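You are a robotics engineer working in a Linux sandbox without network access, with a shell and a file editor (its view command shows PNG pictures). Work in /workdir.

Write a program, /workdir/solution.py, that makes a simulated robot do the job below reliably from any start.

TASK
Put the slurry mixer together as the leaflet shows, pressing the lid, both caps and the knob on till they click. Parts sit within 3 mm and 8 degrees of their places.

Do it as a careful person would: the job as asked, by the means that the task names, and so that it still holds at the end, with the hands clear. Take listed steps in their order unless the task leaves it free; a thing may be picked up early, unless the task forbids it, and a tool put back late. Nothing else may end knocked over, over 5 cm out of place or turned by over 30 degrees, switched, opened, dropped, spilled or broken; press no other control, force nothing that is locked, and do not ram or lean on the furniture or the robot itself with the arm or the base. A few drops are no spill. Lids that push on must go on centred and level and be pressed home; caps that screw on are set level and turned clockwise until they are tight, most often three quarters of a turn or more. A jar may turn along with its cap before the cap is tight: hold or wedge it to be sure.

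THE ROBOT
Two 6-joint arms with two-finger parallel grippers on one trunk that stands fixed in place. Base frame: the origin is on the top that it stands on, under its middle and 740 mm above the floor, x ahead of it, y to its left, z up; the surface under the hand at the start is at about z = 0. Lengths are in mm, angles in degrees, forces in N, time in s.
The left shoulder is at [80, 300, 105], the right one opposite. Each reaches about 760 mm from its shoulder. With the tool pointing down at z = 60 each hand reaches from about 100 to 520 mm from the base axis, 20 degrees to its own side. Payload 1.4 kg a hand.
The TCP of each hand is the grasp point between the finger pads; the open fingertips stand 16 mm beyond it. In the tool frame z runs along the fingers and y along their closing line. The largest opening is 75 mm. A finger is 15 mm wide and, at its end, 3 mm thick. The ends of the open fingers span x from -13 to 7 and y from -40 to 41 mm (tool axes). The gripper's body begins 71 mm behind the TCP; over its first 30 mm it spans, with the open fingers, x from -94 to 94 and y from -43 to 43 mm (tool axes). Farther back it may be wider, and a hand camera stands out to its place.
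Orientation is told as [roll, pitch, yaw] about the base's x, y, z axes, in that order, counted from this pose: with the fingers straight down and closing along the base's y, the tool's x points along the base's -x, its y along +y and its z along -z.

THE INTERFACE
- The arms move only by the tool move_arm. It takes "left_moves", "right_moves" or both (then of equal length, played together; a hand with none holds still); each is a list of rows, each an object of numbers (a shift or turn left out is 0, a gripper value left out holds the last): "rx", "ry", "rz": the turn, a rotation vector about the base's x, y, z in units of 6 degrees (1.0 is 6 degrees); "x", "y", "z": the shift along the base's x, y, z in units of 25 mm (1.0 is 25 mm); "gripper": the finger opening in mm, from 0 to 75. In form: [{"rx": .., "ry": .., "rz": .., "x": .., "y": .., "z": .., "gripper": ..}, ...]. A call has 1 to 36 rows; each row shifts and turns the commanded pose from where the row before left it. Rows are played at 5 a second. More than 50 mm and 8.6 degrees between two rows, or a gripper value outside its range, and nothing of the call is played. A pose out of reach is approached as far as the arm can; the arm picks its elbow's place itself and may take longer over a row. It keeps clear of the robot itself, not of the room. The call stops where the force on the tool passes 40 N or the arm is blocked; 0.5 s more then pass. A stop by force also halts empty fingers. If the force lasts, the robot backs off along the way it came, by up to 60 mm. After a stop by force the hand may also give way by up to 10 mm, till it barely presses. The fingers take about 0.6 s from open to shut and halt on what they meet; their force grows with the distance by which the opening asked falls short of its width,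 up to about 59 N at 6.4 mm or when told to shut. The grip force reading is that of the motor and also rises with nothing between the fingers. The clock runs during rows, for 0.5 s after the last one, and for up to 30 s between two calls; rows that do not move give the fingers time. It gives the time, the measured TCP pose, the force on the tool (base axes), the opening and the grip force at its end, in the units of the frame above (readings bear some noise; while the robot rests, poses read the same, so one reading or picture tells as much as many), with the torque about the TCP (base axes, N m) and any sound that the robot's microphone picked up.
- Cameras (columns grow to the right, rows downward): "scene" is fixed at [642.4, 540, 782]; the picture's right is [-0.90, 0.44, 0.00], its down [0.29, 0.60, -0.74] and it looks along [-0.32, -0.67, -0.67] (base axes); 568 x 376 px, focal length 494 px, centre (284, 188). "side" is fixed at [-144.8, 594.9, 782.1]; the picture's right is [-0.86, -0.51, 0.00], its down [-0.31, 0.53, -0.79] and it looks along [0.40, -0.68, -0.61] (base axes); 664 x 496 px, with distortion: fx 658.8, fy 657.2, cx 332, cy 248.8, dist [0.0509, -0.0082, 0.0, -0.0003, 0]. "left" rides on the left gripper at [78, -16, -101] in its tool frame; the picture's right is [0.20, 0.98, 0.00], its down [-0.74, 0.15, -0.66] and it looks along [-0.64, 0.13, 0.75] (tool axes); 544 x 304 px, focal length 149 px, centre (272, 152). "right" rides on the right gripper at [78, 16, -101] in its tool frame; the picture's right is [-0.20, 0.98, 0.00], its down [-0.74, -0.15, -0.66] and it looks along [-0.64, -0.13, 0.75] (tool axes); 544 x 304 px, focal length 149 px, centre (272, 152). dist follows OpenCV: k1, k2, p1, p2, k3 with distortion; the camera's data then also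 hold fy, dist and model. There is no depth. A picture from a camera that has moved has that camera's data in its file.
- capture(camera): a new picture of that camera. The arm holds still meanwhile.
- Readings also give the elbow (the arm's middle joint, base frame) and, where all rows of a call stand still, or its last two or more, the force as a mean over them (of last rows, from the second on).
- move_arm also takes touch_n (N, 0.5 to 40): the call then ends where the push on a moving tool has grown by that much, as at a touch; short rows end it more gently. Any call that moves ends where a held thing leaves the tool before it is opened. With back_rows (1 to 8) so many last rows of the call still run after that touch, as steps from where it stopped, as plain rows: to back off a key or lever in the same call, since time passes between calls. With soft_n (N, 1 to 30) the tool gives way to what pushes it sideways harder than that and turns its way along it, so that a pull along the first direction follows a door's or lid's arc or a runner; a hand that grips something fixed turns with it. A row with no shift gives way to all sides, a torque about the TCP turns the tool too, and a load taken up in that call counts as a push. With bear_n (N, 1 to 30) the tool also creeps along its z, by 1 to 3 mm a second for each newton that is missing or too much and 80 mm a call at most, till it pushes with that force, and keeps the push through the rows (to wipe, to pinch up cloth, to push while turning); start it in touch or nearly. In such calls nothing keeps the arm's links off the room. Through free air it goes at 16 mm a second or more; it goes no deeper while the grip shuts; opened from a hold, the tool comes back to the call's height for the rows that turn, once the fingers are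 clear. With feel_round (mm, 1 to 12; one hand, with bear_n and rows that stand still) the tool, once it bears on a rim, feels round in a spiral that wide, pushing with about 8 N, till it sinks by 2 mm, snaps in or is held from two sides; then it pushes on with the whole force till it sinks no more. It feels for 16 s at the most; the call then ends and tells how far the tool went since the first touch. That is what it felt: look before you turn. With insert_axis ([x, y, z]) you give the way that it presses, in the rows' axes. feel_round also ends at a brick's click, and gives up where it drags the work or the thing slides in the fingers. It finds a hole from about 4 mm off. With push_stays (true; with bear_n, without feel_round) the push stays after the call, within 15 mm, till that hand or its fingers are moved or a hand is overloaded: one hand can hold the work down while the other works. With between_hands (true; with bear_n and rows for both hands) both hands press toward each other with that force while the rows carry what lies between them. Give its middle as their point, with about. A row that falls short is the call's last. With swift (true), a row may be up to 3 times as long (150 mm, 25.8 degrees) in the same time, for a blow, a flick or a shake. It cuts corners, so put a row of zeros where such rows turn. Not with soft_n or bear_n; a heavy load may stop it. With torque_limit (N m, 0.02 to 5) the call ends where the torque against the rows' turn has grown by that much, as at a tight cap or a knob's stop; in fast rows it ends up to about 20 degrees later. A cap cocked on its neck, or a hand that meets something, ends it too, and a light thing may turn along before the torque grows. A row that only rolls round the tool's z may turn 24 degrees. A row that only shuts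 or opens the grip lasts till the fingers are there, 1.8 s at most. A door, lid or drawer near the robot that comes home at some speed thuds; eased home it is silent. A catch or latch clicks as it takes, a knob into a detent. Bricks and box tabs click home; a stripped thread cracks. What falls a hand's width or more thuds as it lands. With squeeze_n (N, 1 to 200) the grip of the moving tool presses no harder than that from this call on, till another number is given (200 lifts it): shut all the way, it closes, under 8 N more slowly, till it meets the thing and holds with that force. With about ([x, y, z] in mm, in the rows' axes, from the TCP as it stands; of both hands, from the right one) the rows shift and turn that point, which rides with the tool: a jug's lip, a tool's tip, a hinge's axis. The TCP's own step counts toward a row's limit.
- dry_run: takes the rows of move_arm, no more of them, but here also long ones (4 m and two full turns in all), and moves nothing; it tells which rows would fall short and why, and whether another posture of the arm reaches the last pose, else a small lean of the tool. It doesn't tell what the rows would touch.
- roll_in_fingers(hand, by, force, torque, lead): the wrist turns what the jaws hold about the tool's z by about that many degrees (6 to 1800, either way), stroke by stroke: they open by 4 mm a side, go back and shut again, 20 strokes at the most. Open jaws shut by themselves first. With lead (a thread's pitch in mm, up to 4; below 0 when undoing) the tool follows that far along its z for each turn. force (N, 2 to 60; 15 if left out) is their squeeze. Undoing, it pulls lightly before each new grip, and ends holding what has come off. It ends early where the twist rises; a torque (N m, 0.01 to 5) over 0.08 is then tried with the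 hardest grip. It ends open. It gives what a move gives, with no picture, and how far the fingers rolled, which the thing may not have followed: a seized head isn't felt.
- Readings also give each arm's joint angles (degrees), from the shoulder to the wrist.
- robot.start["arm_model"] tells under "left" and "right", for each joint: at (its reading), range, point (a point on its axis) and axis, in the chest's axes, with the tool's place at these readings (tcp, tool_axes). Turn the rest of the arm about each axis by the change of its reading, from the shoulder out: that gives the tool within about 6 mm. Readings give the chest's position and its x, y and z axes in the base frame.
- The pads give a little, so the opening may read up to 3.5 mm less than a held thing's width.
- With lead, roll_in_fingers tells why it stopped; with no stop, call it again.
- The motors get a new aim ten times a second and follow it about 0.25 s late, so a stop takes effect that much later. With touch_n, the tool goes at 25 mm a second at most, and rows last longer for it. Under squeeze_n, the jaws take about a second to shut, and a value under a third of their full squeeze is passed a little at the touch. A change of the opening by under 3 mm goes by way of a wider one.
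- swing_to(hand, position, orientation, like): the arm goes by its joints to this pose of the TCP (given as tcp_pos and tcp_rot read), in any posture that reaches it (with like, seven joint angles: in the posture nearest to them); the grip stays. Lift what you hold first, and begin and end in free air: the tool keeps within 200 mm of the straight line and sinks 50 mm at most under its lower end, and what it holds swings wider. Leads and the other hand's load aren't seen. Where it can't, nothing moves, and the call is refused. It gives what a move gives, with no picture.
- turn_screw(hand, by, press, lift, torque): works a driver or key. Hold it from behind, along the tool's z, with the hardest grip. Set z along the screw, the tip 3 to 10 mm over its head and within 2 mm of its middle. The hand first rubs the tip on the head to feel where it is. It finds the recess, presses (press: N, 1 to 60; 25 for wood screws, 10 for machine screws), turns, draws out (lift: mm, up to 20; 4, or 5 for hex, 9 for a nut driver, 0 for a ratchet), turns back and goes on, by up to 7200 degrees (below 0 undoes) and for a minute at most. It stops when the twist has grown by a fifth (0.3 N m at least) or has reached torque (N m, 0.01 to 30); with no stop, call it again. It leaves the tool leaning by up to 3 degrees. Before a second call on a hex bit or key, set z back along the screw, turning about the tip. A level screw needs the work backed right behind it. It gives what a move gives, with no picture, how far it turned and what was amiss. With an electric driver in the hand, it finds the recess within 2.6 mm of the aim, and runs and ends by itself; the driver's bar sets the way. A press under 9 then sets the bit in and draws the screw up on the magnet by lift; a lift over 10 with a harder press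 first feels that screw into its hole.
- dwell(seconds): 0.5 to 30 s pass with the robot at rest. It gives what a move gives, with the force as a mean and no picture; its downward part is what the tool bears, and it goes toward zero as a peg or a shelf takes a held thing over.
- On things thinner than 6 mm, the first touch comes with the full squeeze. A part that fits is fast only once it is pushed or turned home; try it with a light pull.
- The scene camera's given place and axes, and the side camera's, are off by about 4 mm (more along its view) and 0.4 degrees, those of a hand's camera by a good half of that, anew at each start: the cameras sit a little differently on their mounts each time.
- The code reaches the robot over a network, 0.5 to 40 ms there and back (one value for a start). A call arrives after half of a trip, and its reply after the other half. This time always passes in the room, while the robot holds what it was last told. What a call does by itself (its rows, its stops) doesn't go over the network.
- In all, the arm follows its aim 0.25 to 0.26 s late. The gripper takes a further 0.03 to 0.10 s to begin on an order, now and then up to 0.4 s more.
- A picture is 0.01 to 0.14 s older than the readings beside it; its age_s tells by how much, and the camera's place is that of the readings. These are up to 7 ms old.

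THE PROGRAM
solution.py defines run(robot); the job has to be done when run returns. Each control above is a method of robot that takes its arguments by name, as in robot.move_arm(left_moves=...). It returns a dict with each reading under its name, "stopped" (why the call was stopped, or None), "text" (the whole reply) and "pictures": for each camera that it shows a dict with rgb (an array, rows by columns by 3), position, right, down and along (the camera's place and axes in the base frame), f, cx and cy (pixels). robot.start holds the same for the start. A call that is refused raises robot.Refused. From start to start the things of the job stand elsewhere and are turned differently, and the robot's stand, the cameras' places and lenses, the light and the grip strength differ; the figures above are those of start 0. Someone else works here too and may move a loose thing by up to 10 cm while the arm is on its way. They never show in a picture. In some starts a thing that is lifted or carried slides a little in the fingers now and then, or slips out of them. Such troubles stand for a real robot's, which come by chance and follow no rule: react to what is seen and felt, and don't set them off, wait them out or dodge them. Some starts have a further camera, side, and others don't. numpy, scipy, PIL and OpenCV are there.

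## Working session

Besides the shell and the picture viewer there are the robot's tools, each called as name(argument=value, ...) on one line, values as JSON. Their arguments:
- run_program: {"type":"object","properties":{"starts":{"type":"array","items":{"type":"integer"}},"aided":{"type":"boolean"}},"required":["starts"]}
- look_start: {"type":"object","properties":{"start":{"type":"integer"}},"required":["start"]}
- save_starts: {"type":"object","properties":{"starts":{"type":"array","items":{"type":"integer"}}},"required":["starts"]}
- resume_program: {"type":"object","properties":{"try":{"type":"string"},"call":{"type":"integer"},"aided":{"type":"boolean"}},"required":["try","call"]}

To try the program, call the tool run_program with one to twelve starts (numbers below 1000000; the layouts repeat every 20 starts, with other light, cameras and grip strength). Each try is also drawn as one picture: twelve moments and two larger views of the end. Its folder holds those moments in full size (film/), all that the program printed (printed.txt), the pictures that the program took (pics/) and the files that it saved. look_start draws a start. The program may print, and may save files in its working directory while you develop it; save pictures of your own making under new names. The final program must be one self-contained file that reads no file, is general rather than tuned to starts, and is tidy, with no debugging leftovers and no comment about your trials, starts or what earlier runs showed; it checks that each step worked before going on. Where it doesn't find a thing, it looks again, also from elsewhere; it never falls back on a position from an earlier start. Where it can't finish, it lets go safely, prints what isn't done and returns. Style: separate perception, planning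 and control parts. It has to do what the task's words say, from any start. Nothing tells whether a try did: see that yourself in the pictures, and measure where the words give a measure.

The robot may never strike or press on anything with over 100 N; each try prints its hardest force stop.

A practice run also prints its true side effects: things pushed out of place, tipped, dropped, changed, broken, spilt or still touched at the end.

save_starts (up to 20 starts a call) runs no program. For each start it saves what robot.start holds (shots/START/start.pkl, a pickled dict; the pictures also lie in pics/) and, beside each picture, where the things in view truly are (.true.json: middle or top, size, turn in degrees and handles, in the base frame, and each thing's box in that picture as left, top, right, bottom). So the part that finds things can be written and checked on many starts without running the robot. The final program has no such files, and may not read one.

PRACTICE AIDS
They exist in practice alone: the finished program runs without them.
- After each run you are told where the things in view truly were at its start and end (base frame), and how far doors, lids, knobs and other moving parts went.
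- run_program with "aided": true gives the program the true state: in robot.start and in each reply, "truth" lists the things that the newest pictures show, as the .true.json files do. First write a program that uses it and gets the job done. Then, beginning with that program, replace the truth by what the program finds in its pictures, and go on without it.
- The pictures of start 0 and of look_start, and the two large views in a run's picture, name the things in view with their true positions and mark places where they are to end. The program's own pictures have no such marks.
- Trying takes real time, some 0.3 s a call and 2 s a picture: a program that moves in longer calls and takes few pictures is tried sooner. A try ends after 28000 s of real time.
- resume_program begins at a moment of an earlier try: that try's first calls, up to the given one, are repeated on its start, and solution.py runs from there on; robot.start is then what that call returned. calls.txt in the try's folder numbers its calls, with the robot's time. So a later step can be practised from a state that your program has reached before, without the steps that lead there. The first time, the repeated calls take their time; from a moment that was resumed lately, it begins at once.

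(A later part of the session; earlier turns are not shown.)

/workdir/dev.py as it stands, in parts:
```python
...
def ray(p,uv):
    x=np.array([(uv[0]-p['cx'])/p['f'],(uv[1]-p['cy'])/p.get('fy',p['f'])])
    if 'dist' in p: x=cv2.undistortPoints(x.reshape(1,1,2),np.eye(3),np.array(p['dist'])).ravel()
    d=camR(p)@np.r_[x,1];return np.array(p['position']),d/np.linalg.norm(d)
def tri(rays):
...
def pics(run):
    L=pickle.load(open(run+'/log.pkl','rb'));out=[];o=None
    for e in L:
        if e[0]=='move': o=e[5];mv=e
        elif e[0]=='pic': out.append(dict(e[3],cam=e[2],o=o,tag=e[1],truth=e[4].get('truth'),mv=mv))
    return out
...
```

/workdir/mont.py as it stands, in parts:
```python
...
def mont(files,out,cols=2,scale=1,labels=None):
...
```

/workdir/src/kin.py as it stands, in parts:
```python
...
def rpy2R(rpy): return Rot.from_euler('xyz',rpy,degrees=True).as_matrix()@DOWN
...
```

View /workdir/v/a.png

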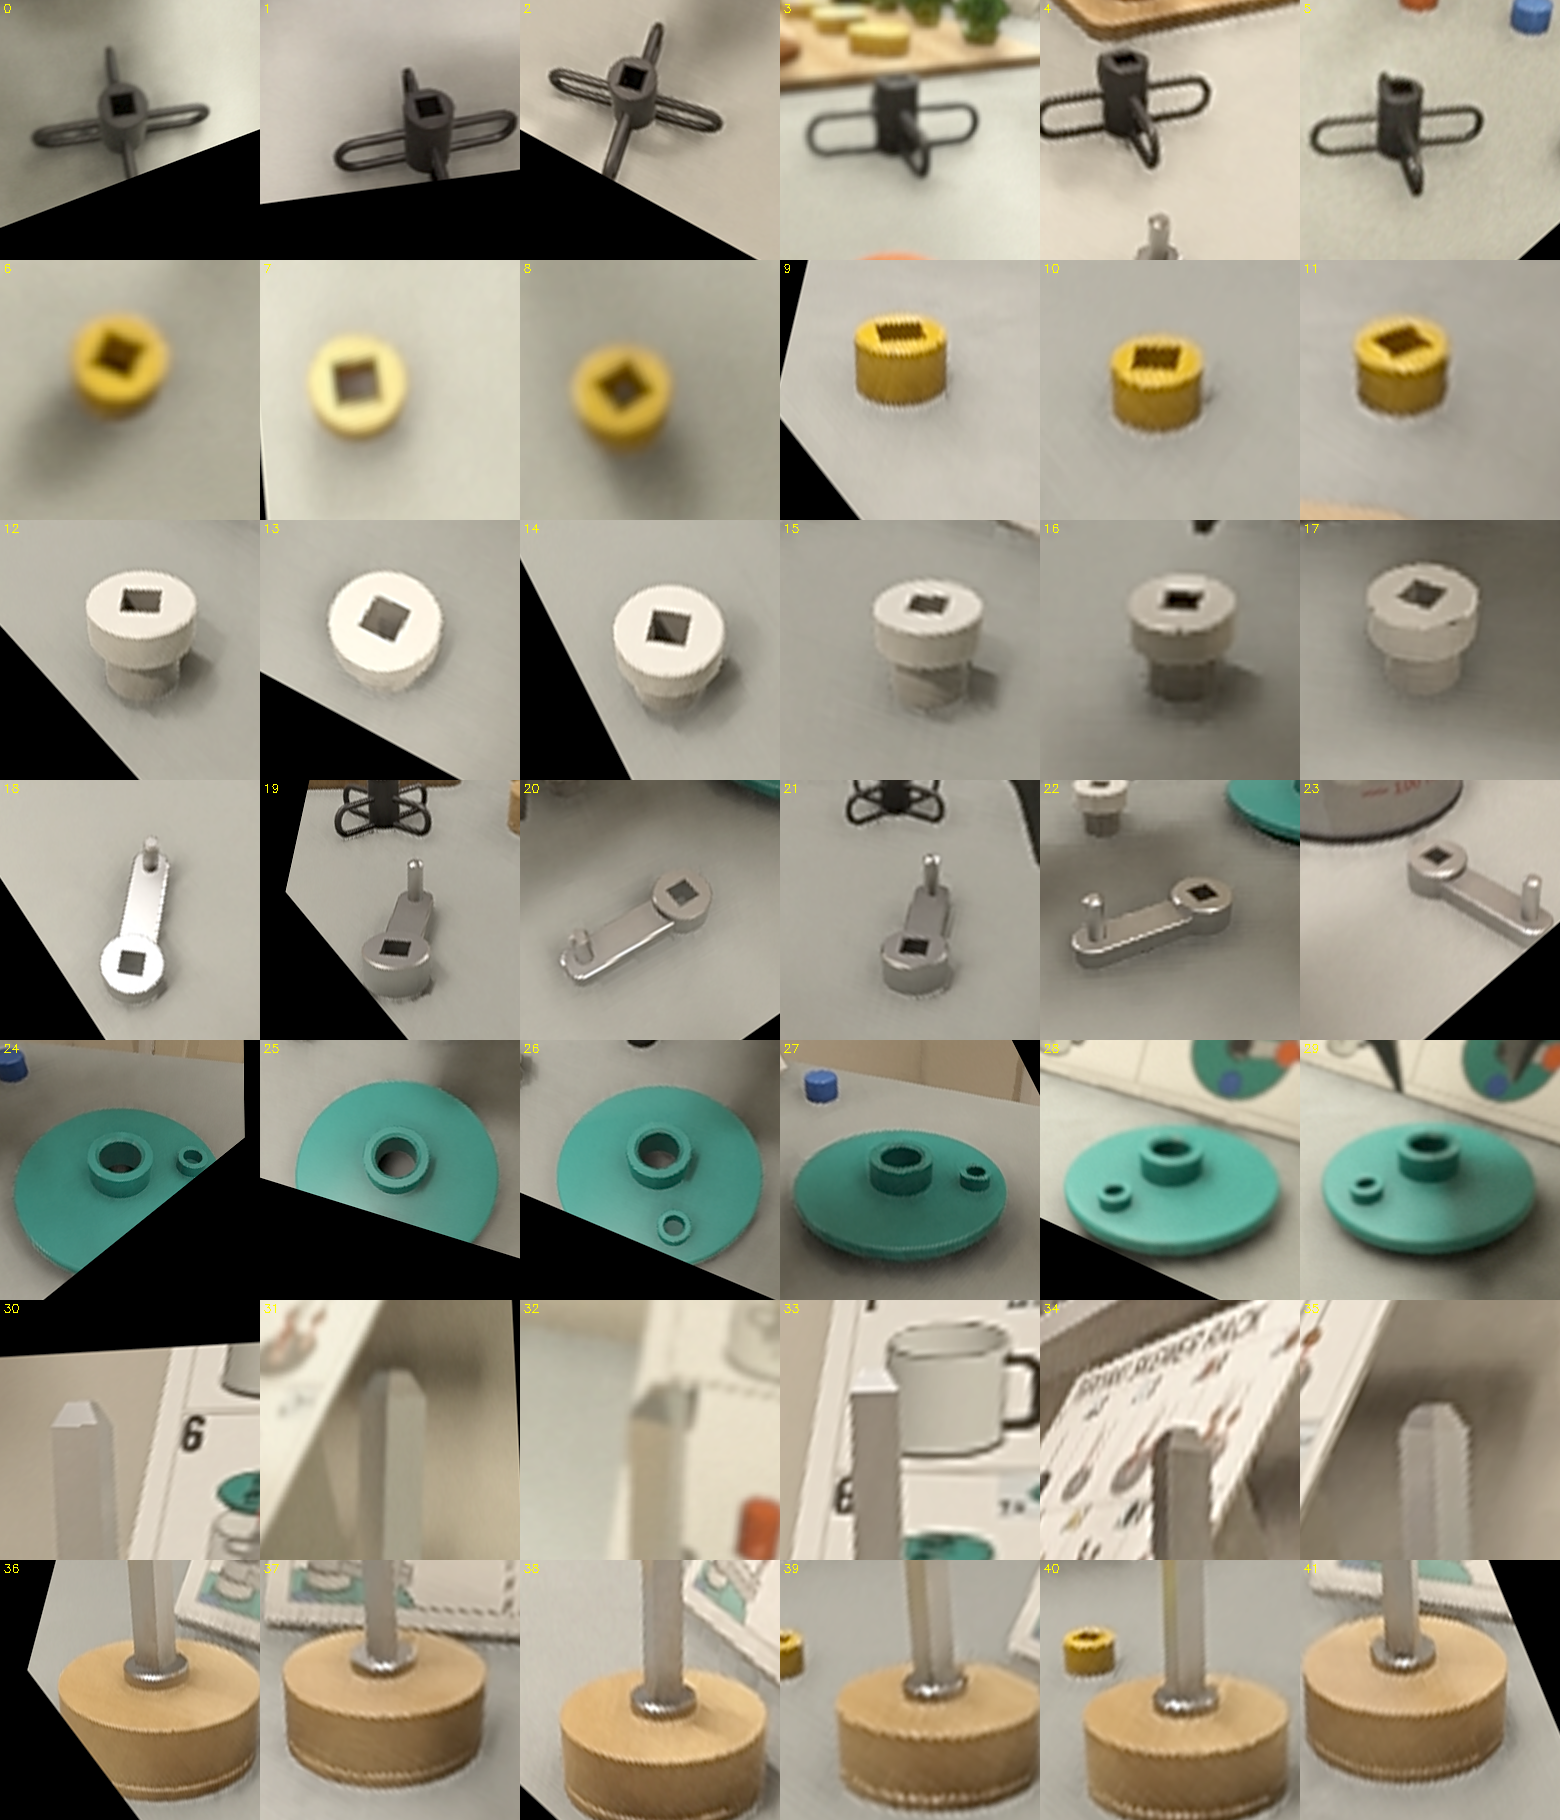

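```bash
cd /workdir; cat > src/a_geom.py <<'E'
import itertools

import cv2
import numpy as np
from scipy.spatial.transform import Rotation

# ======================================================================
# Geometry. Poses are 4 x 4 matrices, lengths are mm, angles degrees.
# ======================================================================

UP = np.array([0.0, 0.0, 1.0])
FINGERS_DOWN = np.diag([-1.0, 1.0, -1.0])
norm = np.linalg.norm


def unit(v):
    return v / (norm(v, axis=-1, keepdims=True) + 1e-12)


def wrap(angle, period=360.0):
    return (angle + period / 2) % period - period / 2


def bearing(v):
    return float(np.degrees(np.arctan2(v[1], v[0])))


def heading(angle):
    return np.array([np.cos(np.radians(angle)), np.sin(np.radians(angle)), 0.0])


def rot(vector):
    """Rotation matrix of a rotation vector."""
    return cv2.Rodrigues(np.radians(np.asarray(vector, float)))[0]


def rot_vector(matrix):
    return np.degrees(Rotation.from_matrix(matrix).as_rotvec())


def pose(position=(0, 0, 0), rotation=np.eye(3)):
    result = np.eye(4)
    result[:3, :3], result[:3, 3] = rotation, position
    return result


def upright(position, yaw=0.0):
    return pose(position, rot([0, 0, yaw]))


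def inverse(frame):
    return pose(-frame[:3, :3].T @ frame[:3, 3], frame[:3, :3].T)


def apply(frame, points):
    return np.asarray(points, float) @ frame[:3, :3].T + frame[:3, 3]


def twist(six):
    """Pose made of a shift and a rotation vector."""
    return pose(six[:3], rot(six[3:]))


def untwist(frame):
    return np.r_[frame[:3, 3], rot_vector(frame[:3, :3])]


def shifted(frame, by):
    return pose(frame[:3, 3] + by, frame[:3, :3])


def yaw_of(frame):
    return bearing(frame[:3, 0])


def lean_of(frame):
    return float(np.degrees(np.arccos(np.clip(frame[2, 2], -1, 1))))


E
cat > src/b_shapes.py <<'E'
# ======================================================================
# Perception: the shapes of the parts
# ======================================================================

class Shape:
    """Edges of a rigid thing, and the convex solids that hide what lies behind it.

    An edge sample is a point, a direction and a radius. With a radius it stands for
    the outline of a round bar about that point, which depends on the point of view.
    """

    def __init__(self):
        self.samples = np.zeros((0, 7))
        self.solids = []

    def _add(self, points, directions, radius=0.0):
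        directions = np.broadcast_to(unit(np.asarray(directions, float)), points.shape)
        rows = np.c_[points, directions, np.full(len(points), radius)]
        self.samples = np.r_[self.samples, rows]
        return self

    def circle(self, radius, z, count, at=(0, 0), arc=(0, 360)):
        a = np.radians(arc[0] + (np.arange(count) + 0.5) / count * (arc[1] - arc[0]))
        points = np.c_[at[0] + radius * np.cos(a), at[1] + radius * np.sin(a), 0 * a + z]
        return self._add(points, np.c_[-np.sin(a), np.cos(a), 0 * a])

    def line(self, start, end, count, radius=0.0):
        start, end = np.array(start, float), np.array(end, float)
        points = start + np.outer((np.arange(count) + 0.8) / (count + 0.6), end - start)
        for r in (radius, -radius) if radius else (0.0,):
            self._add(points, end - start, r)
        return self

    def square(self, side, z, count=4):
        corners = [(x * side / 2, y * side / 2, z) for x, y in ((1, 1), (-1, 1), (-1, -1), (1, -1))]
        for k in range(4):
            self.line(corners[k - 1], corners[k], count)
        return self

    def solid(self, corners):
        corners = np.array(corners, float)
        planes = np.unique(ConvexHull(corners).equations.round(4), axis=0)
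        middle = corners.mean(0)
        self.solids.append((planes, middle, norm(corners - middle, axis=1).max(), corners))
        return self

    def drum(self, radius, low, high, count, at=(0, 0), opaque=True, sides=None):
        self.circle(radius, low, count, at).circle(radius, high, count, at)
        self.line((*at, low), (*at, high), sides or max(1, int(high - low) // 2), radius)
        if opaque:
            ring = [radius * heading(a) + (*at, 0) for a in range(0, 360, 15)]
            self.solid([p + z * UP for p in ring for z in (low, high)])
        return self

    def edges_from(self, eye):
        """Points and directions of all edges for an eye at this place in the shape's frame."""
        points, along, radius = self.samples[:, :3], self.samples[:, 3:6], self.samples[:, 6:]
        across = eye - points
        across = across - along * np.sum(across * along, 1, keepdims=True)
        sine = np.minimum(abs(radius) / (norm(across, axis=1, keepdims=True) + 1e-9), 1.0)
        across = unit(across)
        offset = abs(radius) * sine * across + radius * np.sqrt(1 - sine ** 2) * np.cross(along, across)
        real = sine[:, 0] < 0.95
        return points + offset, along, real

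    def hides(self, points, eye, margin):
        """Which points lie behind a solid, grown by margin. All in the shape's frame."""
        hidden = np.zeros(len(points), bool)
        rays = unit(points - eye)
        for planes, middle, reach, _ in self.solids:
            near = np.flatnonzero(~hidden & (norm(np.cross(rays, middle - eye), axis=1) < reach + 3))
            if not len(near):
                continue
            at_point = points[near] @ planes[:, :3].T + planes[:, 3] - margin
            slope = (planes[:, :3] @ eye + planes[:, 3] - margin) - at_point
            crossing = -at_point / np.where(abs(slope) < 1e-9, 1e-9, slope)
            enters = np.where(slope <= -1e-9, crossing, 0.0).max(1).clip(0)
            leaves = np.where(slope > -1e-9, crossing, 1.0).min(1).clip(max=1)
            hidden[near] = enters < leaves
        return hidden


E
cat > shp.py <<'E'
D0=dict(jr=48,jh=110,jri=45.5,jb=4,jbr=48,sr=9,sh=24,si=4.6,hx=82,hr=6,hlo=28,hhi=98,
 br=8.5,bh=30,hole=8.8,wr=1.5,wlo=1.5,whi=16,wx=35.5,spr=8.5,sph=12,sphole=8.8,bur=12,buh=24,bum=14,bus=8.5,buhole=8.8,
 cr=10.5,ch=9,cw=7,cah=6,cpx=42,cpr=3,cph=24,cend=50.5,chole=8.8,lr=49,llo=8,lhi=12,lbr=14,lh=26,lbi=9.7,lsx=35,lsr=7,lsh=19,lsi=4.5,
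 capr=10.5,caph=15,bcr=10.5,bch=15,kr=11,kh=28,str=28,sth=22,colr=9,colh=3,side=8,tip=3.5,tiph=4,slen=135)
def shapes(d):
    d=type('D',(),d);S={}
    j=Shape().circle(d.jbr,0,60).circle(d.jr,d.jh,60).circle(d.jri,d.jh,60).line((0,0,8),(0,0,108),16,d.jr).drum(d.sr,d.jb,d.sh,20,sides=6).circle(d.si,d.sh,12)
    j.circle(d.jri,d.jb,60).solid([47*heading(a)+z*UP for a in range(0,360,15) for z in(0,d.jb)])
    j.line((d.hx,0,42),(d.hx,0,84),12,d.hr).line((52,0,d.hlo),(68,0,d.hlo),4,d.hr).line((52,0,d.hhi),(68,0,d.hhi),4,d.hr)
    S['jug']=j
    b=Shape().drum(d.br,0,d.bh,20,sides=12).square(d.hole,d.bh)
    rr=(d.whi-d.wlo)/2
    for a in range(0,360,90):
        u=heading(a)
        for z in(d.wlo,d.whi): b.line(10*u+z*UP,(d.wx-rr)*u+z*UP,5,d.wr)
        P=[(d.wx-rr+rr*1.03*np.cos(t))*u+(d.wlo+rr+rr*1.03*np.sin(t))*UP for t in np.radians(np.arange(-90,91,30))]
        for p,q in zip(P,P[1:]): b.line(p,q,1,d.wr)
    S['beater']=b
    S['spacer']=Shape().drum(d.spr,0,d.sph,24,sides=5).square(d.sphole,d.sph)
    S['bush']=Shape().drum(d.bus,0,d.bum,20,sides=6).drum(d.bur,d.bum,d.buh,32,sides=4).square(d.buhole,d.buh)
    c=Shape().drum(d.cr,0,d.ch,28,sides=3).square(d.chole,d.ch).drum(d.cpr,d.cah,d.cph,8,at=(d.cpx,0),sides=7)
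    for z in(0,d.cah):
        for s in(1,-1): c.line((10,s*d.cw,z),(d.cend-d.cw,s*d.cw,z),12)
        c.circle(d.cw,z,8,(d.cend-d.cw,0),(-90,90))
    c.solid([(x,y,z) for z in(0,d.cah) for x,y in [(0,d.cw),(0,-d.cw)]+[(d.cend-d.cw+d.cw*heading(a)[0],d.cw*heading(a)[1]) for a in range(-90,91,30)]])
    S['crank']=c
    S['lid']=Shape().drum(d.lr,d.llo,d.lhi,80,sides=1).drum(d.lbr,d.lhi,d.lh,32,sides=5).circle(d.lbi,d.lh,24).drum(d.lsr,d.lhi,d.lsh,20,at=(0,-d.lsx),sides=3).circle(d.lsi,d.lsh,12,(0,-d.lsx))
    S['shaft cap']=Shape().drum(d.capr,0,d.caph,28,sides=6)
    S['spout cap']=Shape().drum(d.bcr,0,d.bch,28,sides=6)
    S['knob']=Shape().drum(d.kr,0,d.kh,28,sides=12)
    S['stand']=Shape().drum(d.str,0,d.sth,50,sides=8).drum(d.colr,d.sth,d.sth+d.colh,20,sides=1)
    return S
E
cat > src/c_view.py <<'E'
# ======================================================================
# Perception: pictures, and edges measured in them
# ======================================================================

def sample(image, uv):
    """Bilinear samples of an image at an array of pixel places."""
    flat = np.ascontiguousarray(uv, np.float32).reshape(-1, uv.shape[-2], 2)
    values = cv2.remap(image, flat, None, cv2.INTER_LINEAR, borderMode=cv2.BORDER_REPLICATE)
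    return values.reshape(uv.shape[:-1] + image.shape[2:])


class View:
    """One picture with its camera. `frame` is the best knowledge of the camera's pose."""

    def __init__(self, name, picture):
        self.name = name
        self.rgb = np.asarray(picture["rgb"]).astype(np.float32)
        self.size = np.array(self.rgb.shape[1::-1])
        self.focal = np.array([picture["f"], picture.get("fy", picture["f"])])
        self.centre = np.array([picture["cx"], picture["cy"]]) - 0.5
        self.radial = np.array(picture.get("dist", [0.0, 0.0]))[:2]
        axes = np.array([picture[k] for k in ("right", "down", "along")], float).T
        self.told = pose(picture["position"], Rotation.from_matrix(axes).as_matrix())
        self.frame = self.told.copy()
        self.blockers = []
        smooth = cv2.GaussianBlur(self.rgb, (0, 0), 0.5)
        self.slope_x = cv2.Scharr(smooth, cv2.CV_32F, 1, 0) / 32
        self.slope_y = cv2.Scharr(smooth, cv2.CV_32F, 0, 1) / 32

    def pixels(self, points):
        """Pixel places of points that are given in the camera's frame."""
        flat = points[..., :2] / np.maximum(points[..., 2:], 1.0)
        if self.radial.any():
            r2 = np.minimum(np.sum(flat ** 2, -1, keepdims=True), 1.0)
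            flat = flat * (1 + self.radial[0] * r2 + self.radial[1] * r2 ** 2)
        return flat * self.focal + self.centre

    def project(self, points):
        return self.pixels(apply(inverse(self.frame), points))

    def inside(self, uv, border=3):
        return np.all((uv > border) & (uv < self.size - 1 - border), -1)

    def contrast(self, uv, normals):
        """Strength of the colour slope along the normals."""
        slope = sample(self.slope_x, uv) * normals[..., :1] + sample(self.slope_y, uv) * normals[..., 1:]
        return np.sqrt(np.mean(slope ** 2, -1))

    def outline(self, shape, frame, others=()):
        """Visible edge points of a shape (in its own frame), their pixel normals and numbers."""
        seen = inverse(self.frame) @ frame
        eye = inverse(seen)[:3, 3]
        points, along, keep = shape.edges_from(eye)
        in_camera = apply(seen, points)
        uv = self.pixels(in_camera)
        step = self.pixels(apply(seen, points + 0.1 * along)) - uv
        keep &= self.inside(uv) & (in_camera[:, 2] > 20)
        keep &= norm(np.cross(along, unit(points - eye)), axis=1) > 0.15
        blockers = [(shape, frame, -0.35)] + [(s, f, -0.35) for s, f in others]
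        blockers += [(s, self.frame @ f, 1.5) for s, f in self.blockers]
        for blocker, place, margin in blockers:
            into = inverse(place) @ frame
            keep[keep] = ~blocker.hides(apply(into, points[keep]), apply(into, eye), margin)
        return points[keep], unit(step[keep, ::-1] * [1, -1]), np.flatnonzero(keep)

    def nearest_edges(self, uv, normals, reach):
        """For each point, the offset along its normal to the likeliest edge, and that edge's weight."""
        steps = np.arange(-reach - 0.5, reach + 0.51, 0.5)
        profile = self.contrast(uv[:, None] + steps[:, None] * normals[:, None], normals[:, None])
        profile = cv2.GaussianBlur(profile, (3, 1), 0.8)
        before, middle, after = profile[:, :-2], profile[:, 1:-1], profile[:, 2:]
        peaks = (middle > before) & (middle >= after)
        merit = peaks * np.sqrt(middle) * np.exp(-0.5 * (steps[1:-1] / (0.7 * reach)) ** 2)
        best = (np.arange(len(uv)), merit.argmax(1))
        bend = np.minimum(before[best] + after[best] - 2 * middle[best], -1e-6)
        offset = steps[1:-1][best[1]] + 0.25 * np.clip((before[best] - after[best]) / bend, -1, 1)
        strength = middle[best] * peaks[best]
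        return offset, strength ** 2 / (strength ** 2 + 5.0 ** 2)


E
cat > cal1.py <<'E'
from dev import *
from scipy.spatial import ConvexHull
for f in ['src/a_geom.py','src/b_shapes.py','src/c_view.py','shp.py']: exec(open(f).read())
def hand_shape(w):
    s=Shape()
    for g in(1,-1):
        s.solid([(x,g*(w/2+y),z) for z,hx,t in [(16,4,3),(-2,9,6)] for x in(hx,-hx) for y in(0,t)])
        s.solid([(x,g*(w/2+y),z) for z,hx,t in [(-2,9,6),(-48,27,21),(-70,32,23)] for x in(hx,-hx) for y in(0,t)])
    s.solid([(x,y,z) for x in(-38,38) for y in(-48,48) for z in(-62,-92)])
    s.solid([(x,y,z) for x in(-30,30) for y in(-30,30) for z in(-170,-92)])
    return s
KINDS=['jug','stand','beater','spacer','beater','bush','crank','lid','shaft cap','knob','spout cap']
def tposes(T):
    out=[]
    for k,t in zip(KINDS,T):
        c=np.array(t['centre'])*[1,1,0]
        if k in('jug','crank'): c=c-20*heading(t['yaw'])
        out.append(upright(c,t['yaw']))
    return out
def tcp(o,h): return pose(o[h+'_tcp_pos'],rpy2R(o[h+'_tcp_rot']))
def mkview(p):
    v=View(p['cam'],p)
    if p['cam'] in('left','right'):
        v.blockers=[(hand_shape(p['o'][p['cam']+'_gripper_width']),inverse(v.told)@tcp(p['o'],p['cam']))]
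    return v
def outl(v,S,F):
    return [v.outline(S[k],f,[(S[k2],f2) for k2,f2 in zip(KINDS,F) if f2 is not f and norm(f2[:3,3]-f[:3,3])<150]) for k,f in zip(KINDS,F)]
def jac(v,C,N):
    z=C[:,2:];g=np.c_[N*v.focal/z,-np.sum(N*v.focal*C[:,:2],1,keepdims=True)/z**2]
    return np.c_[g,np.radians(np.cross(C,g))]
def draw(v,items,s=3):
    im=cv2.resize(v.rgb[...,::-1].astype('u1'),None,fx=s,fy=s,interpolation=cv2.INTER_CUBIC)
    for W in items:
        for u in v.project(W): cv2.circle(im,tuple(((u+.5)*s-.5).round().astype(int).tolist()),1,(0,0,255),-1)
    return im
def fitcam(v,S,F,coarse=True):
    f0=v.frame.copy()
    O=outl(v,S,F);W=np.concatenate([apply(f,o[0]) for f,o in zip(F,O)]);N=np.concatenate([o[1] for o in O])
    if len(W)<100: return None
    if coarse:
        rng=np.random.default_rng(0);sub=rng.permutation(len(W))[:300]
        C=apply(inverse(v.frame),W[sub]);mu=np.zeros(6);cov=np.diag([3,3,3,1.8,1.8,1.8])**2.
        for it in range(9):
            X=rng.multivariate_normal(mu,cov,1000 if it<2 else 400)
            P=np.einsum('mij,nj->mni',Rotation.from_rotvec(np.radians(X[:,3:])).as_matrix(),C)+X[:,None,:3]
            g=v.contrast(v.pixels(P),N[sub][None]);sc=(g/(g+8)).mean(1);E=X[np.argsort(-sc)[:25]]
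            mu=E.mean(0);cov=np.cov(E.T)*1.1+np.eye(6)*.005
        v.frame=v.frame@inverse(twist(E[0]))
    for reach in [3,2,1.5]:
        O=outl(v,S,F);W=np.concatenate([apply(f,o[0]) for f,o in zip(F,O)]);N=np.concatenate([o[1] for o in O])
        uv=v.project(W);off,w=v.nearest_edges(uv,N,reach);tg=uv+off[:,None]*N
        for it in range(5):
            C=apply(inverse(v.frame),W);r=np.sum((tg-v.pixels(C))*N,1);J=jac(v,C,N);ww=w/(1+(r/(reach/4))**2)**2
            H=J.T@(J*ww[:,None])/.25;d=np.linalg.solve(H+np.eye(6)*.1,J.T@(ww*r)/.25);v.frame=v.frame@inverse(twist(d))
    return dict(frame=v.frame,H=H,q=(w*(abs(r)<.6)).mean(),n=len(r),O=O,tg=tg,w=w,N=N)
if __name__=='__main__':
    S=shapes(D0);R={}
    for s in map(int,sys.argv[1:]):
        P=[p for p in pics(f'runs/005_start{s}') if p['cam'] in('left','right')];R=[]
        for i,p in enumerate(P):
            v=mkview(p);F=tposes(p['truth']);r=fitcam(v,S,F);R.append(r)
            if r and i%8==0: print(s,i,p['cam'],r['n'],round(r['q'],2),r['frame'][:3,3]-v.told[:3,3],rot_vector(r['frame'][:3,:3]@v.told[:3,:3].T),np.sqrt(np.diag(np.linalg.inv(r['H']))))
        pickle.dump(R,open(f'v/fit{s}.pkl','wb'))
E
export OMP_NUM_THREADS=1 OPENBLAS_NUM_THREADS=1; time (python3 cal1.py 0 3 > v/o1 & python3 cal1.py 7 13 > v/o2; wait); cat v/o1 v/o2
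```

```text
0 0 right 732 0.59 [ 0.6  -0.57  5.86] [ 1.21  0.96 -0.3 ] [0.22 0.54 0.3  0.12 0.05 0.04]
0 8 right 720 0.58 [-2.47 -0.99  3.38] [ 0.78  0.8  -0.02] [0.11 0.23 0.13 0.08 0.03 0.03]
0 16 right 735 0.6 [-1.29 -3.67  2.91] [-0.31  0.64 -0.13] [0.23 0.34 0.29 0.09 0.06 0.03]
0 24 right 490 0.48 [-2.34 -3.13  3.25] [ 0.34  1.19 -0.16] [0.21 0.34 0.22 0.1  0.05 0.05]
0 32 right 1272 0.54 [-2.89 -3.37 -0.3 ] [-0.12  1.1  -0.11] [0.25 0.24 0.22 0.04 0.04 0.03]
0 40 right 1002 0.52 [-4.05 -0.27  0.71] [0.85 0.93 0.41] [0.26 0.34 0.33 0.06 0.04 0.04]
0 48 right 714 0.55 [-0.6  -5.29  0.99] [-1.08  0.89 -0.32] [0.36 0.67 0.34 0.13 0.07 0.07]
0 56 right 814 0.43 [-4.   -1.09  0.73] [0.67 0.45 0.02] [0.16 0.23 0.16 0.08 0.04 0.03]
0 64 left 1007 0.55 [-1.3   0.48  0.31] [ 0.37 -0.33  0.03] [0.48 0.42 0.39 0.07 0.05 0.06]
0 72 left 377 0.65 [-2.06 -0.75  6.22] [0.36 1.21 0.04] [0.35 1.18 0.98 0.31 0.07 0.06]
0 80 left 1148 0.58 [-5.02 -4.48 -0.59] [ 1.07 -0.96 -0.11] [0.38 0.36 0.27 0.08 0.05 0.05]
0 88 left 1205 0.53 [ 2.45 -1.16 -0.92] [ 0.54  0.2  -0.23] [0.31 0.3  0.24 0.06 0.05 0.04]
3 0 right 636 0.48 [ 1.2  -3.68 -1.47] [ 2.2  -0.5  -0.81] [0.18 0.27 0.17 0.08 0.04 0.03]
3 8 right 920 0.59 [-2.24  0.31 -5.47] [ 2.04  0.52 -1.45] [0.4  0.39 0.21 0.08 0.07 0.05]
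3 16 right 792 0.51 [-6.37  1.39 -6.05] [ 0.45  0.52 -2.06] [0.2  0.28 0.23 0.06 0.05 0.03]
3 24 right 815 0.59 [-1.28 -0.06 -3.57] [ 0.91  1.14 -0.45] [0.29 0.38 0.19 0.1  0.05 0.04]
3 32 right 1046 0.62 [-1.69  1.68 -5.45] [ 2.48 -0.29 -0.62] [0.26 0.37 0.17 0.07 0.04 0.04]
3 40 right 812 0.62 [-1.77 -1.69 -5.13] [ 1.64  0.36 -1.4 ] [0.26 0.32 0.15 0.07 0.05 0.04]
3 48 right 1065 0.62 [-2.44 -1.51 -4.64] [ 2.04 -0.2  -1.5 ] [0.28 0.44 0.18 0.08 0.04 0.04]
3 56 right 1108 0.56 [-5.37  2.04 -3.35] [-0.42  0.56  0.23] [0.28 0.37 0.3  0.06 0.05 0.04]
3 64 left 916 0.52 [ 3.04  8.31 -6.08] [1.36 1.25 0.68] [0.52 0.6  0.53 0.1  0.08 0.05]
3 72 left 745 0.45 [ 0.84  4.17 -1.92] [1.   1.84 0.95] [0.29 0.33 0.23 0.07 0.06 0.04]
3 80 left 1153 0.51 [ 0.66  7.52 -1.66] [0.7  2.64 1.13] [0.36 0.47 0.32 0.08 0.05 0.05]
3 88 left 1123 0.6 [ 6.74  8.47 -2.94] [1.79 2.15 0.92] [0.46 0.44 0.2  0.09 0.07 0.04]
7 0 right 444 0.49 [9.49 1.89 3.13] [-1.2   2.56 -0.38] [0.19 0.29 0.27 0.1  0.04 0.03]
7 8 right 1130 0.47 [10.36 -7.32 -0.93] [-1.89 -0.22 -0.14] [0.27 0.32 0.15 0.07 0.05 0.03]
7 16 right 821 0.5 [12.16 -8.77 -3.17] [-2.25 -1.93 -0.14] [0.24 0.34 0.19 0.08 0.05 0.03]
7 24 right 670 0.54 [12.95 -3.1  -8.58] [-2.76 -1.9  -0.54] [0.28 0.69 0.23 0.15 0.06 0.04]
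7 32 right 824 0.61 [3.37 4.82 1.43] [-1.2   2.56 -0.93] [0.19 0.34 0.16 0.08 0.04 0.04]
7 40 right 773 0.59 [-1.86  5.81  3.4 ] [-3.2   1.01 -0.65] [0.41 0.46 0.4  0.09 0.06 0.05]
7 48 right 1228 0.54 [ 1.97  9.4  -0.96] [ 0.77  2.78 -0.33] [0.32 0.46 0.34 0.06 0.03 0.05]
7 64 left 346 0.51 [-6.97 -9.63 -2.01] [-2.43 -2.95  3.56] [0.53 0.5  0.37 0.1  0.11 0.13]
7 72 left 529 0.52 [ -8.54 -10.03   0.53] [-3.09 -2.4   3.44] [0.62 0.57 0.59 0.11 0.12 0.11]
7 80 left 993 0.35 [-16.25  -2.65  -3.73] [-1.94  0.09  2.56] [0.41 0.36 0.24 0.07 0.06 0.06]
7 88 left 930 0.4 [-11.99 -12.2    1.9 ] [-2.49  1.3   3.11] [0.49 0.64 0.38 0.12 0.07 0.06]
13 0 right 616 0.41 [1.57 3.77 1.09] [-1.6  -0.16 -0.79] [0.3  0.39 0.24 0.08 0.06 0.05]
13 16 right 577 0.39 [-2.93 -1.99 -3.83] [ 0.22 -1.58 -0.89] [0.31 0.53 0.26 0.15 0.07 0.05]
13 24 right 951 0.36 [ 0.6   1.36 -4.73] [-0.55 -2.05 -0.82] [0.29 0.23 0.17 0.06 0.05 0.04]
13 40 right 614 0.44 [-1.88  6.08 -4.65] [-1.09 -0.96 -1.82] [0.31 0.28 0.32 0.06 0.06 0.06]
13 48 right 309 0.49 [-2.06  1.42 -3.3 ] [-1.04 -2.02 -1.  ] [0.81 0.78 0.32 0.25 0.2  0.17]
13 56 right 970 0.42 [-1.18  0.54 -0.11] [-1.53 -0.94 -1.52] [0.25 0.31 0.16 0.07 0.05 0.04]
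13 64 left 1209 0.56 [6.67 8.79 2.71] [2.96 2.11 1.04] [0.29 0.4  0.23 0.07 0.05 0.05]
13 72 left 1369 0.53 [ 2.67 11.07  2.19] [2.74 3.35 0.88] [0.38 0.43 0.2  0.07 0.05 0.06]
13 80 left 844 0.53 [ 5.84  8.34 -1.95] [2.5  1.82 0.98] [0.18 0.23 0.2  0.07 0.03 0.03]
13 88 left 890 0.65 [ 6.43 11.19  5.3 ] [3.85 2.05 0.97] [0.26 0.42 0.18 0.1  0.05 0.04]
real	0m41.199s
user	1m16.213s
sys	0m2.722s
```

```bash
cd /workdir; cat > cal2.py <<'E'
from cal1 import *
import os
D=dict(D0)
if os.path.exists('v/D.json'): D.update(json.load(open('v/D.json')))
for a in sys.argv[1:]: D[a.split('=')[0]]=float(a.split('=')[1])
keys=list(D);starts=[0,3,7,13]
data=[]
for si,s in enumerate(starts):
    P=[p for p in pics(f'runs/005_start{s}') if p['cam'] in('left','right')];R=pickle.load(open(f'v/fit{s}.pkl','rb'))
    last=None
    for p,r in zip(P,R):
        if r and r['q']>.33 and (last is None or norm(last-p['position'])>3) and p['truth'][0]['yaw']==P[0]['truth'][0]['yaw'] and p['truth'][1]['centre']==P[0]['truth'][1]['centre']: data.append([si,p,r])
        last=p['position']
print(len(data))
dp=np.zeros((4,11,3));nk=len(keys);NP=nk+4*33+3;intr=np.zeros(3)
for it in range(4):
    S=shapes(D);SP=[shapes({**D,k:D[k]+.05}) for k in keys]
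    dep={k:[i for i,s in enumerate(SP) if not np.allclose(s[k].samples,S[k].samples)] for k in S}
    H=np.zeros((NP,NP));b=np.zeros(NP)
    for e in data:
        si,p,r=e;v=mkview(p);v.frame=r['frame'];v.focal=v.focal+intr[0];v.centre=v.centre+intr[1:]
        F=[upright(f[:3,3]+[d[0],d[1],0],yaw_of(f)+d[2]) for f,d in zip(tposes(p['truth']),dp[si])]
        r=fitcam(v,S,F,False);e[2]=r;n0=0;J=np.zeros((r['n'],6+NP));res=np.zeros(r['n']);dist=res.copy()
        for i,(k,f,o) in enumerate(zip(KINDS,F,r['O'])):
            n=len(o[0]);sl=slice(n0,n0+n);n0+=n
            if not n: continue
            M=inverse(v.frame)@f;C=apply(M,o[0]);Jc=jac(v,C,o[1]);J[sl,:6]=Jc;res[sl]=np.sum((r['tg'][sl]-v.pixels(C))*o[1],1);dist[sl]=C[:,2]
            g=Jc[:,:3]@M[:3,:3];eye=inverse(M)[:3,3];b0=S[k].edges_from(eye)[0][o[2]]
            for j in dep[k]: J[sl,6+j]=np.sum(g*(SP[j][k].edges_from(eye)[0][o[2]]-b0),1)/.05
            c=6+nk+si*33+i*3;J[sl,c:c+2]=(g@f[:3,:3].T)[:,:2];J[sl,c+2]=np.radians(np.cross(o[0],g)[:,2])
            J[sl,-3]=np.sum(o[1]*C[:,:2]/C[:,2:],1);J[sl,-2:]=o[1]
        w=r['w']/(1+(res/.5)**2)**2/.25/(1+(dist/220)**4)
        A=J.T@(J*w[:,None]);a=J.T@(w*res);Ai=np.linalg.inv(A[:6,:6]+np.eye(6)*.01)
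        H+=A[6:,6:]-A[6:,:6]@Ai@A[:6,6:];b+=a[6:]-A[6:,:6]@Ai@a[:6]
    H/=30;b/=30
    pr=np.r_[np.ones(nk)*.3,np.ones(132)/.3**2,1,1,1];b[nk:-3]-=dp.ravel()/.09
    d=np.linalg.solve(H+np.diag(pr),b)*1.5
    for k,x in zip(keys,d): D[k]+=x
    dp+=d[nk:-3].reshape(dp.shape);intr+=d[-3:]
    print(np.mean([e[2]['q'] for e in data]),intr,abs(d[:nk]).max(),dp.std((0,1)))
print({k:round(float(x),2) for k,x in D.items()})
json.dump(D,open('v/D.json','w'))
pickle.dump([(starts[si],p['cam'],p['o'],View(p['cam'],p).told,r['frame'],r['H'],r['q'],p['mv']) for si,p,r in data],open('v/poses.pkl','wb'))
ims=[]
for i in [0,0,0,1,2,2,3,5,6,6,7,7]:
    c=[]
    for si,p,r in data:
        f=tposes(p['truth'])[i];f=upright(f[:3,3]+[*dp[si,i,:2],0],yaw_of(f)+dp[si,i,2]);X=apply(inverse(r['frame']),f[:3,3]+[0,0,55 if i==0 else 10]);u=X[:2]/X[2]*149+[272,152]
        if X[2]>40 and 70<u[0]<474 and 50<u[1]<110: c.append((X[2],p,r,f,u))
    c.sort(key=lambda x:x[0]);z,p,r,f,u=c[len(ims)%3*2];v=mkview(p);v.frame=r['frame'];h=int({0:85,7:65,2:50,6:55,1:45}.get(i,25)*149/z*1.2);s=int(np.ceil(400/2/h))
    im=draw(v,[apply(f,v.outline(shapes(D)[KINDS[i]],f)[0])],s);ims.append(cv2.getRectSubPix(im,(400,400),tuple(u*s)))
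mont(ims,'v/a.png',4)
E
time python3 cal2.py
```

```text
242Traceback (most recent call last):
  File "/workdir/cal2.py", line 23, in <module>
    r=fitcam(v,S,F,False);e[2]=r;n0=0;J=np.zeros((r['n'],6+NP));res=np.zeros(r['n']);dist=res.copy()
                                                  ~^^^^^
TypeError: 'NoneType' object is not subscriptable

real	0m6.321s
user	0m11.099s
sys	0m0.204s
```

View /workdir/v/a.png

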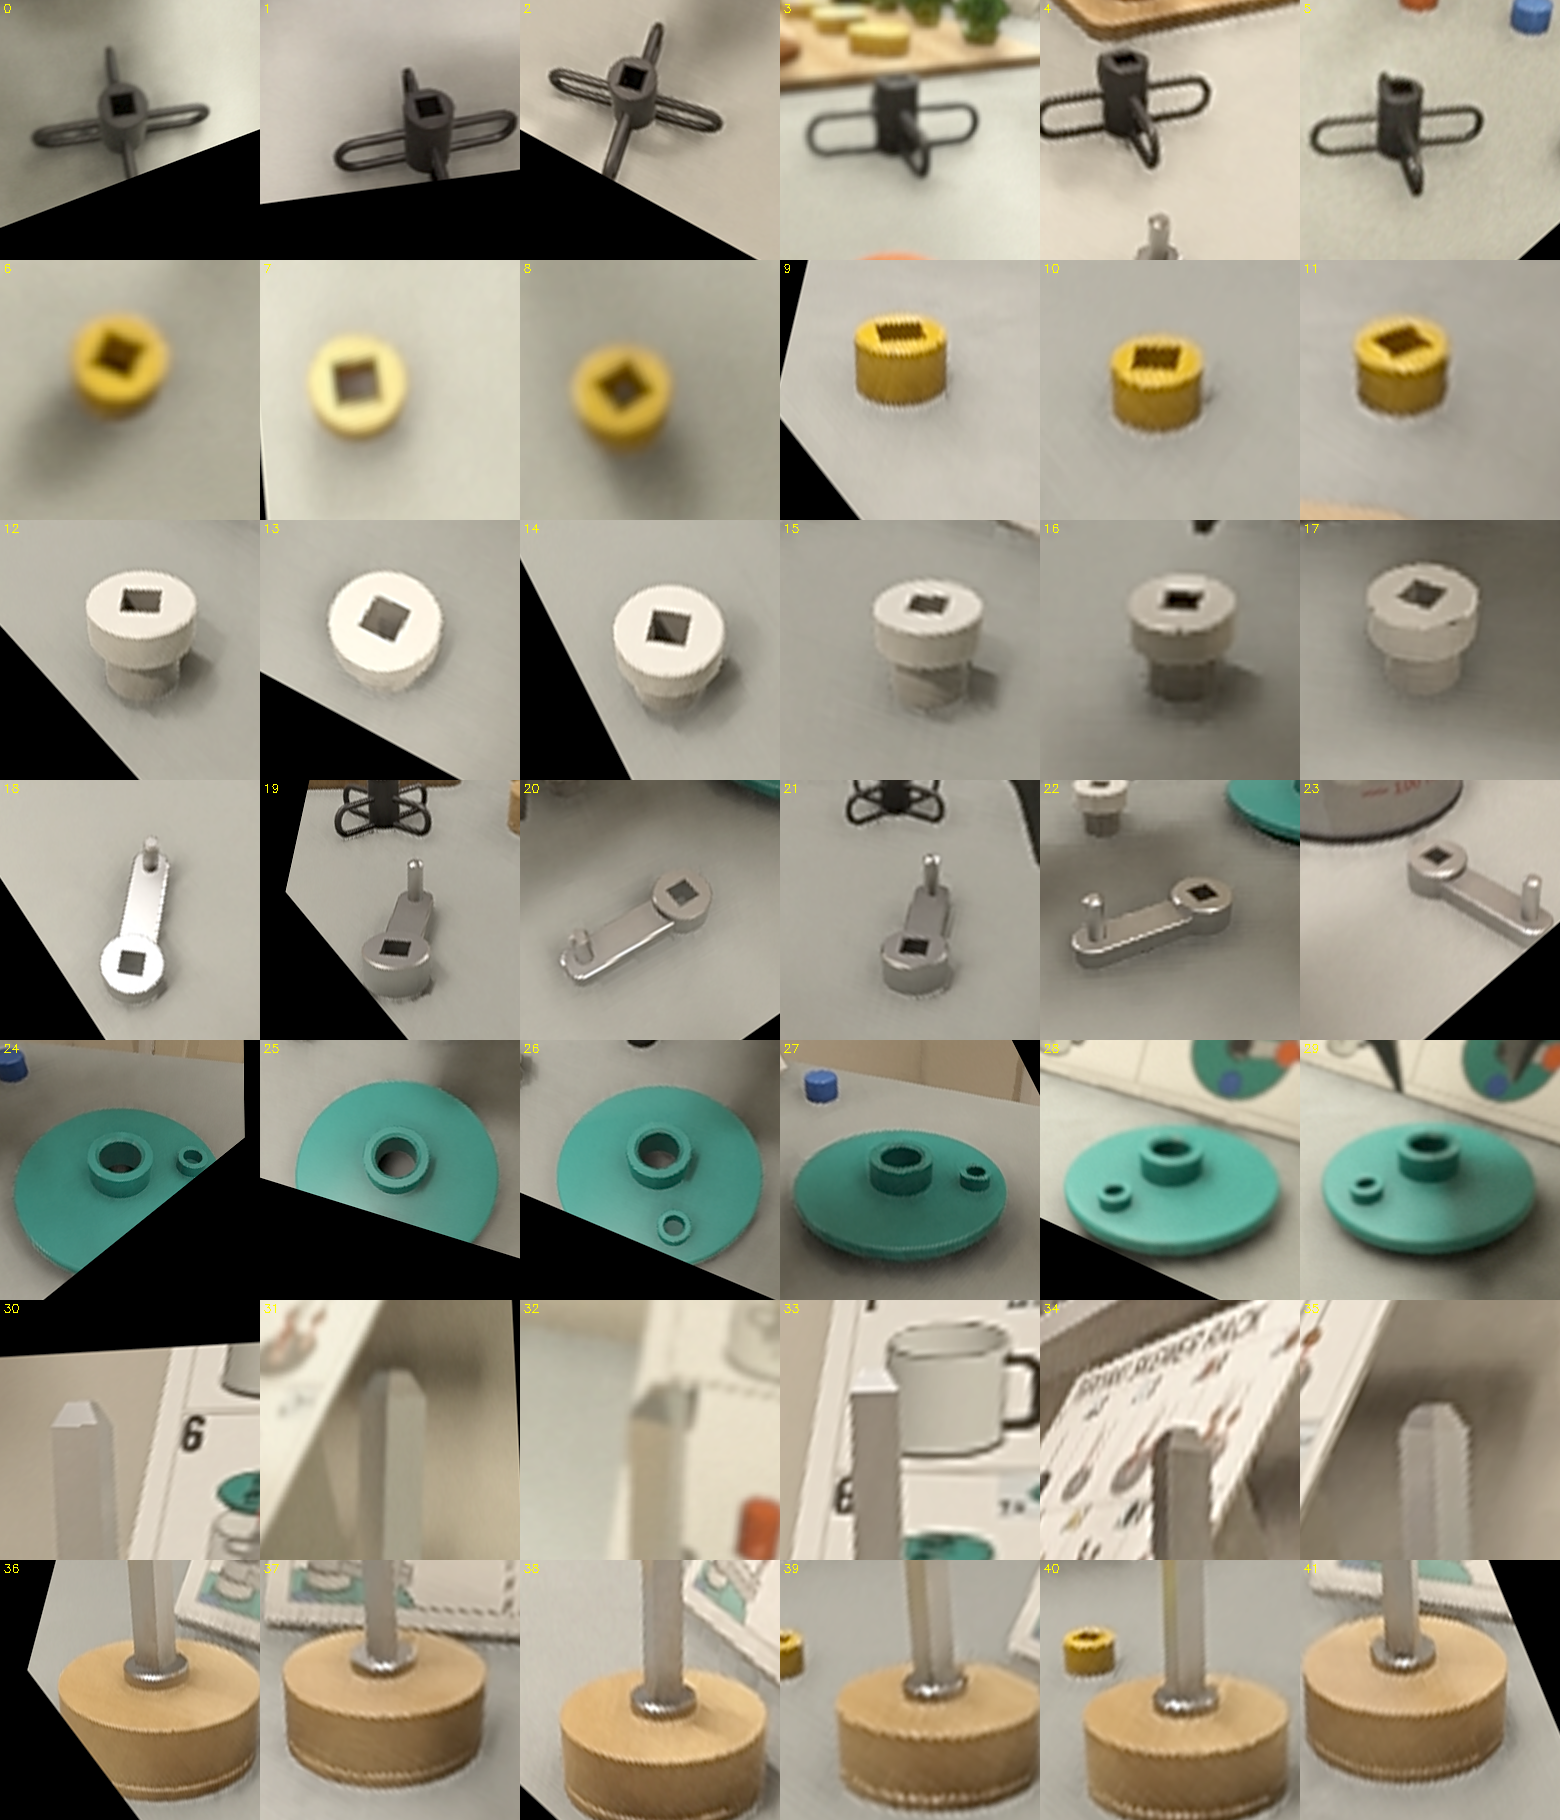

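```bash
cd /workdir; sed -i "s/if r and r\['q'\]>.33/if r and r['n']>300 and r['q']>.33/" cal2.py; sed -i '1i import os;os.environ["OMP_NUM_THREADS"]=os.environ["OPENBLAS_NUM_THREADS"]="1"' dev.py; time python3 cal2.py
```

```text
220
0.5207392739306402 [0.01 0.01 0.04] 1.3035454625035563 [0.06 0.07 0.03]
0.5884918035782138 [-0.01  0.02  0.05] 0.6692544172459348 [0.08 0.09 0.04]
0.6141955360515821 [-0.03  0.01  0.01] 0.5270358377793882 [0.09 0.09 0.04]
0.626906733958103 [-0.05  0.01 -0.  ] 0.3614653394221794 [0.09 0.1  0.04]
{'jr': 47.51, 'jh': 109.53, 'jri': 45.13, 'jb': 2.88, 'jbr': 47.82, 'sr': 10.04, 'sh': 23.04, 'si': 4.61, 'hx': 79.8, 'hr': 5.67, 'hlo': 26.21, 'hhi': 96.24, 'br': 8.52, 'bh': 29.15, 'hole': 8.4, 'wr': 1.83, 'wlo': 1.18, 'whi': 16.24, 'wx': 33.82, 'spr': 8.75, 'sph': 11.12, 'sphole': 8.37, 'bur': 12.32, 'buh': 22.67, 'bum': 13.27, 'bus': 8.83, 'buhole': 8.44, 'cr': 10.75, 'ch': 10.89, 'cw': 7.01, 'cah': 6.7, 'cpx': 41.92, 'cpr': 2.84, 'cph': 23.62, 'cend': 50.4, 'chole': 8.47, 'lr': 48.65, 'llo': 6.63, 'lhi': 11.49, 'lbr': 14.0, 'lh': 24.31, 'lbi': 9.32, 'lsx': 34.26, 'lsr': 6.54, 'lsh': 18.18, 'lsi': 4.62, 'capr': 10.11, 'caph': 13.38, 'bcr': 10.37, 'bch': 13.59, 'kr': 10.59, 'kh': 25.9, 'str': 27.92, 'sth': 20.76, 'colr': 8.64, 'colh': 4.38, 'side': 8.0, 'tip': 3.5, 'tiph': 4.0, 'slen': 135.0}
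real	0m51.155s
user	0m50.416s
sys	0m0.736s
```

```bash
cd /workdir; python3 cal2.py | tail -2
```

```text
0.639669726595193 [-0.11  0.01 -0.07] 0.15976513698378877 [0.1  0.11 0.05]
{'jr': 47.41, 'jh': 109.44, 'jri': 44.48, 'jb': 2.2, 'jbr': 47.84, 'sr': 10.12, 'sh': 22.88, 'si': 4.52, 'hx': 79.4, 'hr': 5.63, 'hlo': 25.63, 'hhi': 95.79, 'br': 8.53, 'bh': 28.99, 'hole': 8.36, 'wr': 1.83, 'wlo': 1.18, 'whi': 16.23, 'wx': 33.81, 'spr': 8.76, 'sph': 11.03, 'sphole': 8.37, 'bur': 12.32, 'buh': 22.61, 'bum': 13.23, 'bus': 8.86, 'buhole': 8.46, 'cr': 10.74, 'ch': 11.17, 'cw': 7.0, 'cah': 6.75, 'cpx': 41.91, 'cpr': 2.83, 'cph': 23.25, 'cend': 50.34, 'chole': 8.52, 'lr': 48.58, 'llo': 5.82, 'lhi': 11.43, 'lbr': 13.97, 'lh': 24.08, 'lbi': 9.29, 'lsx': 34.02, 'lsr': 6.39, 'lsh': 17.91, 'lsi': 4.62, 'capr': 10.13, 'caph': 13.29, 'bcr': 10.37, 'bch': 13.48, 'kr': 10.61, 'kh': 25.64, 'str': 27.92, 'sth': 20.7, 'colr': 8.57, 'colh': 4.73, 'side': 8.0, 'tip': 3.5, 'tiph': 4.0, 'slen': 135.0}
```

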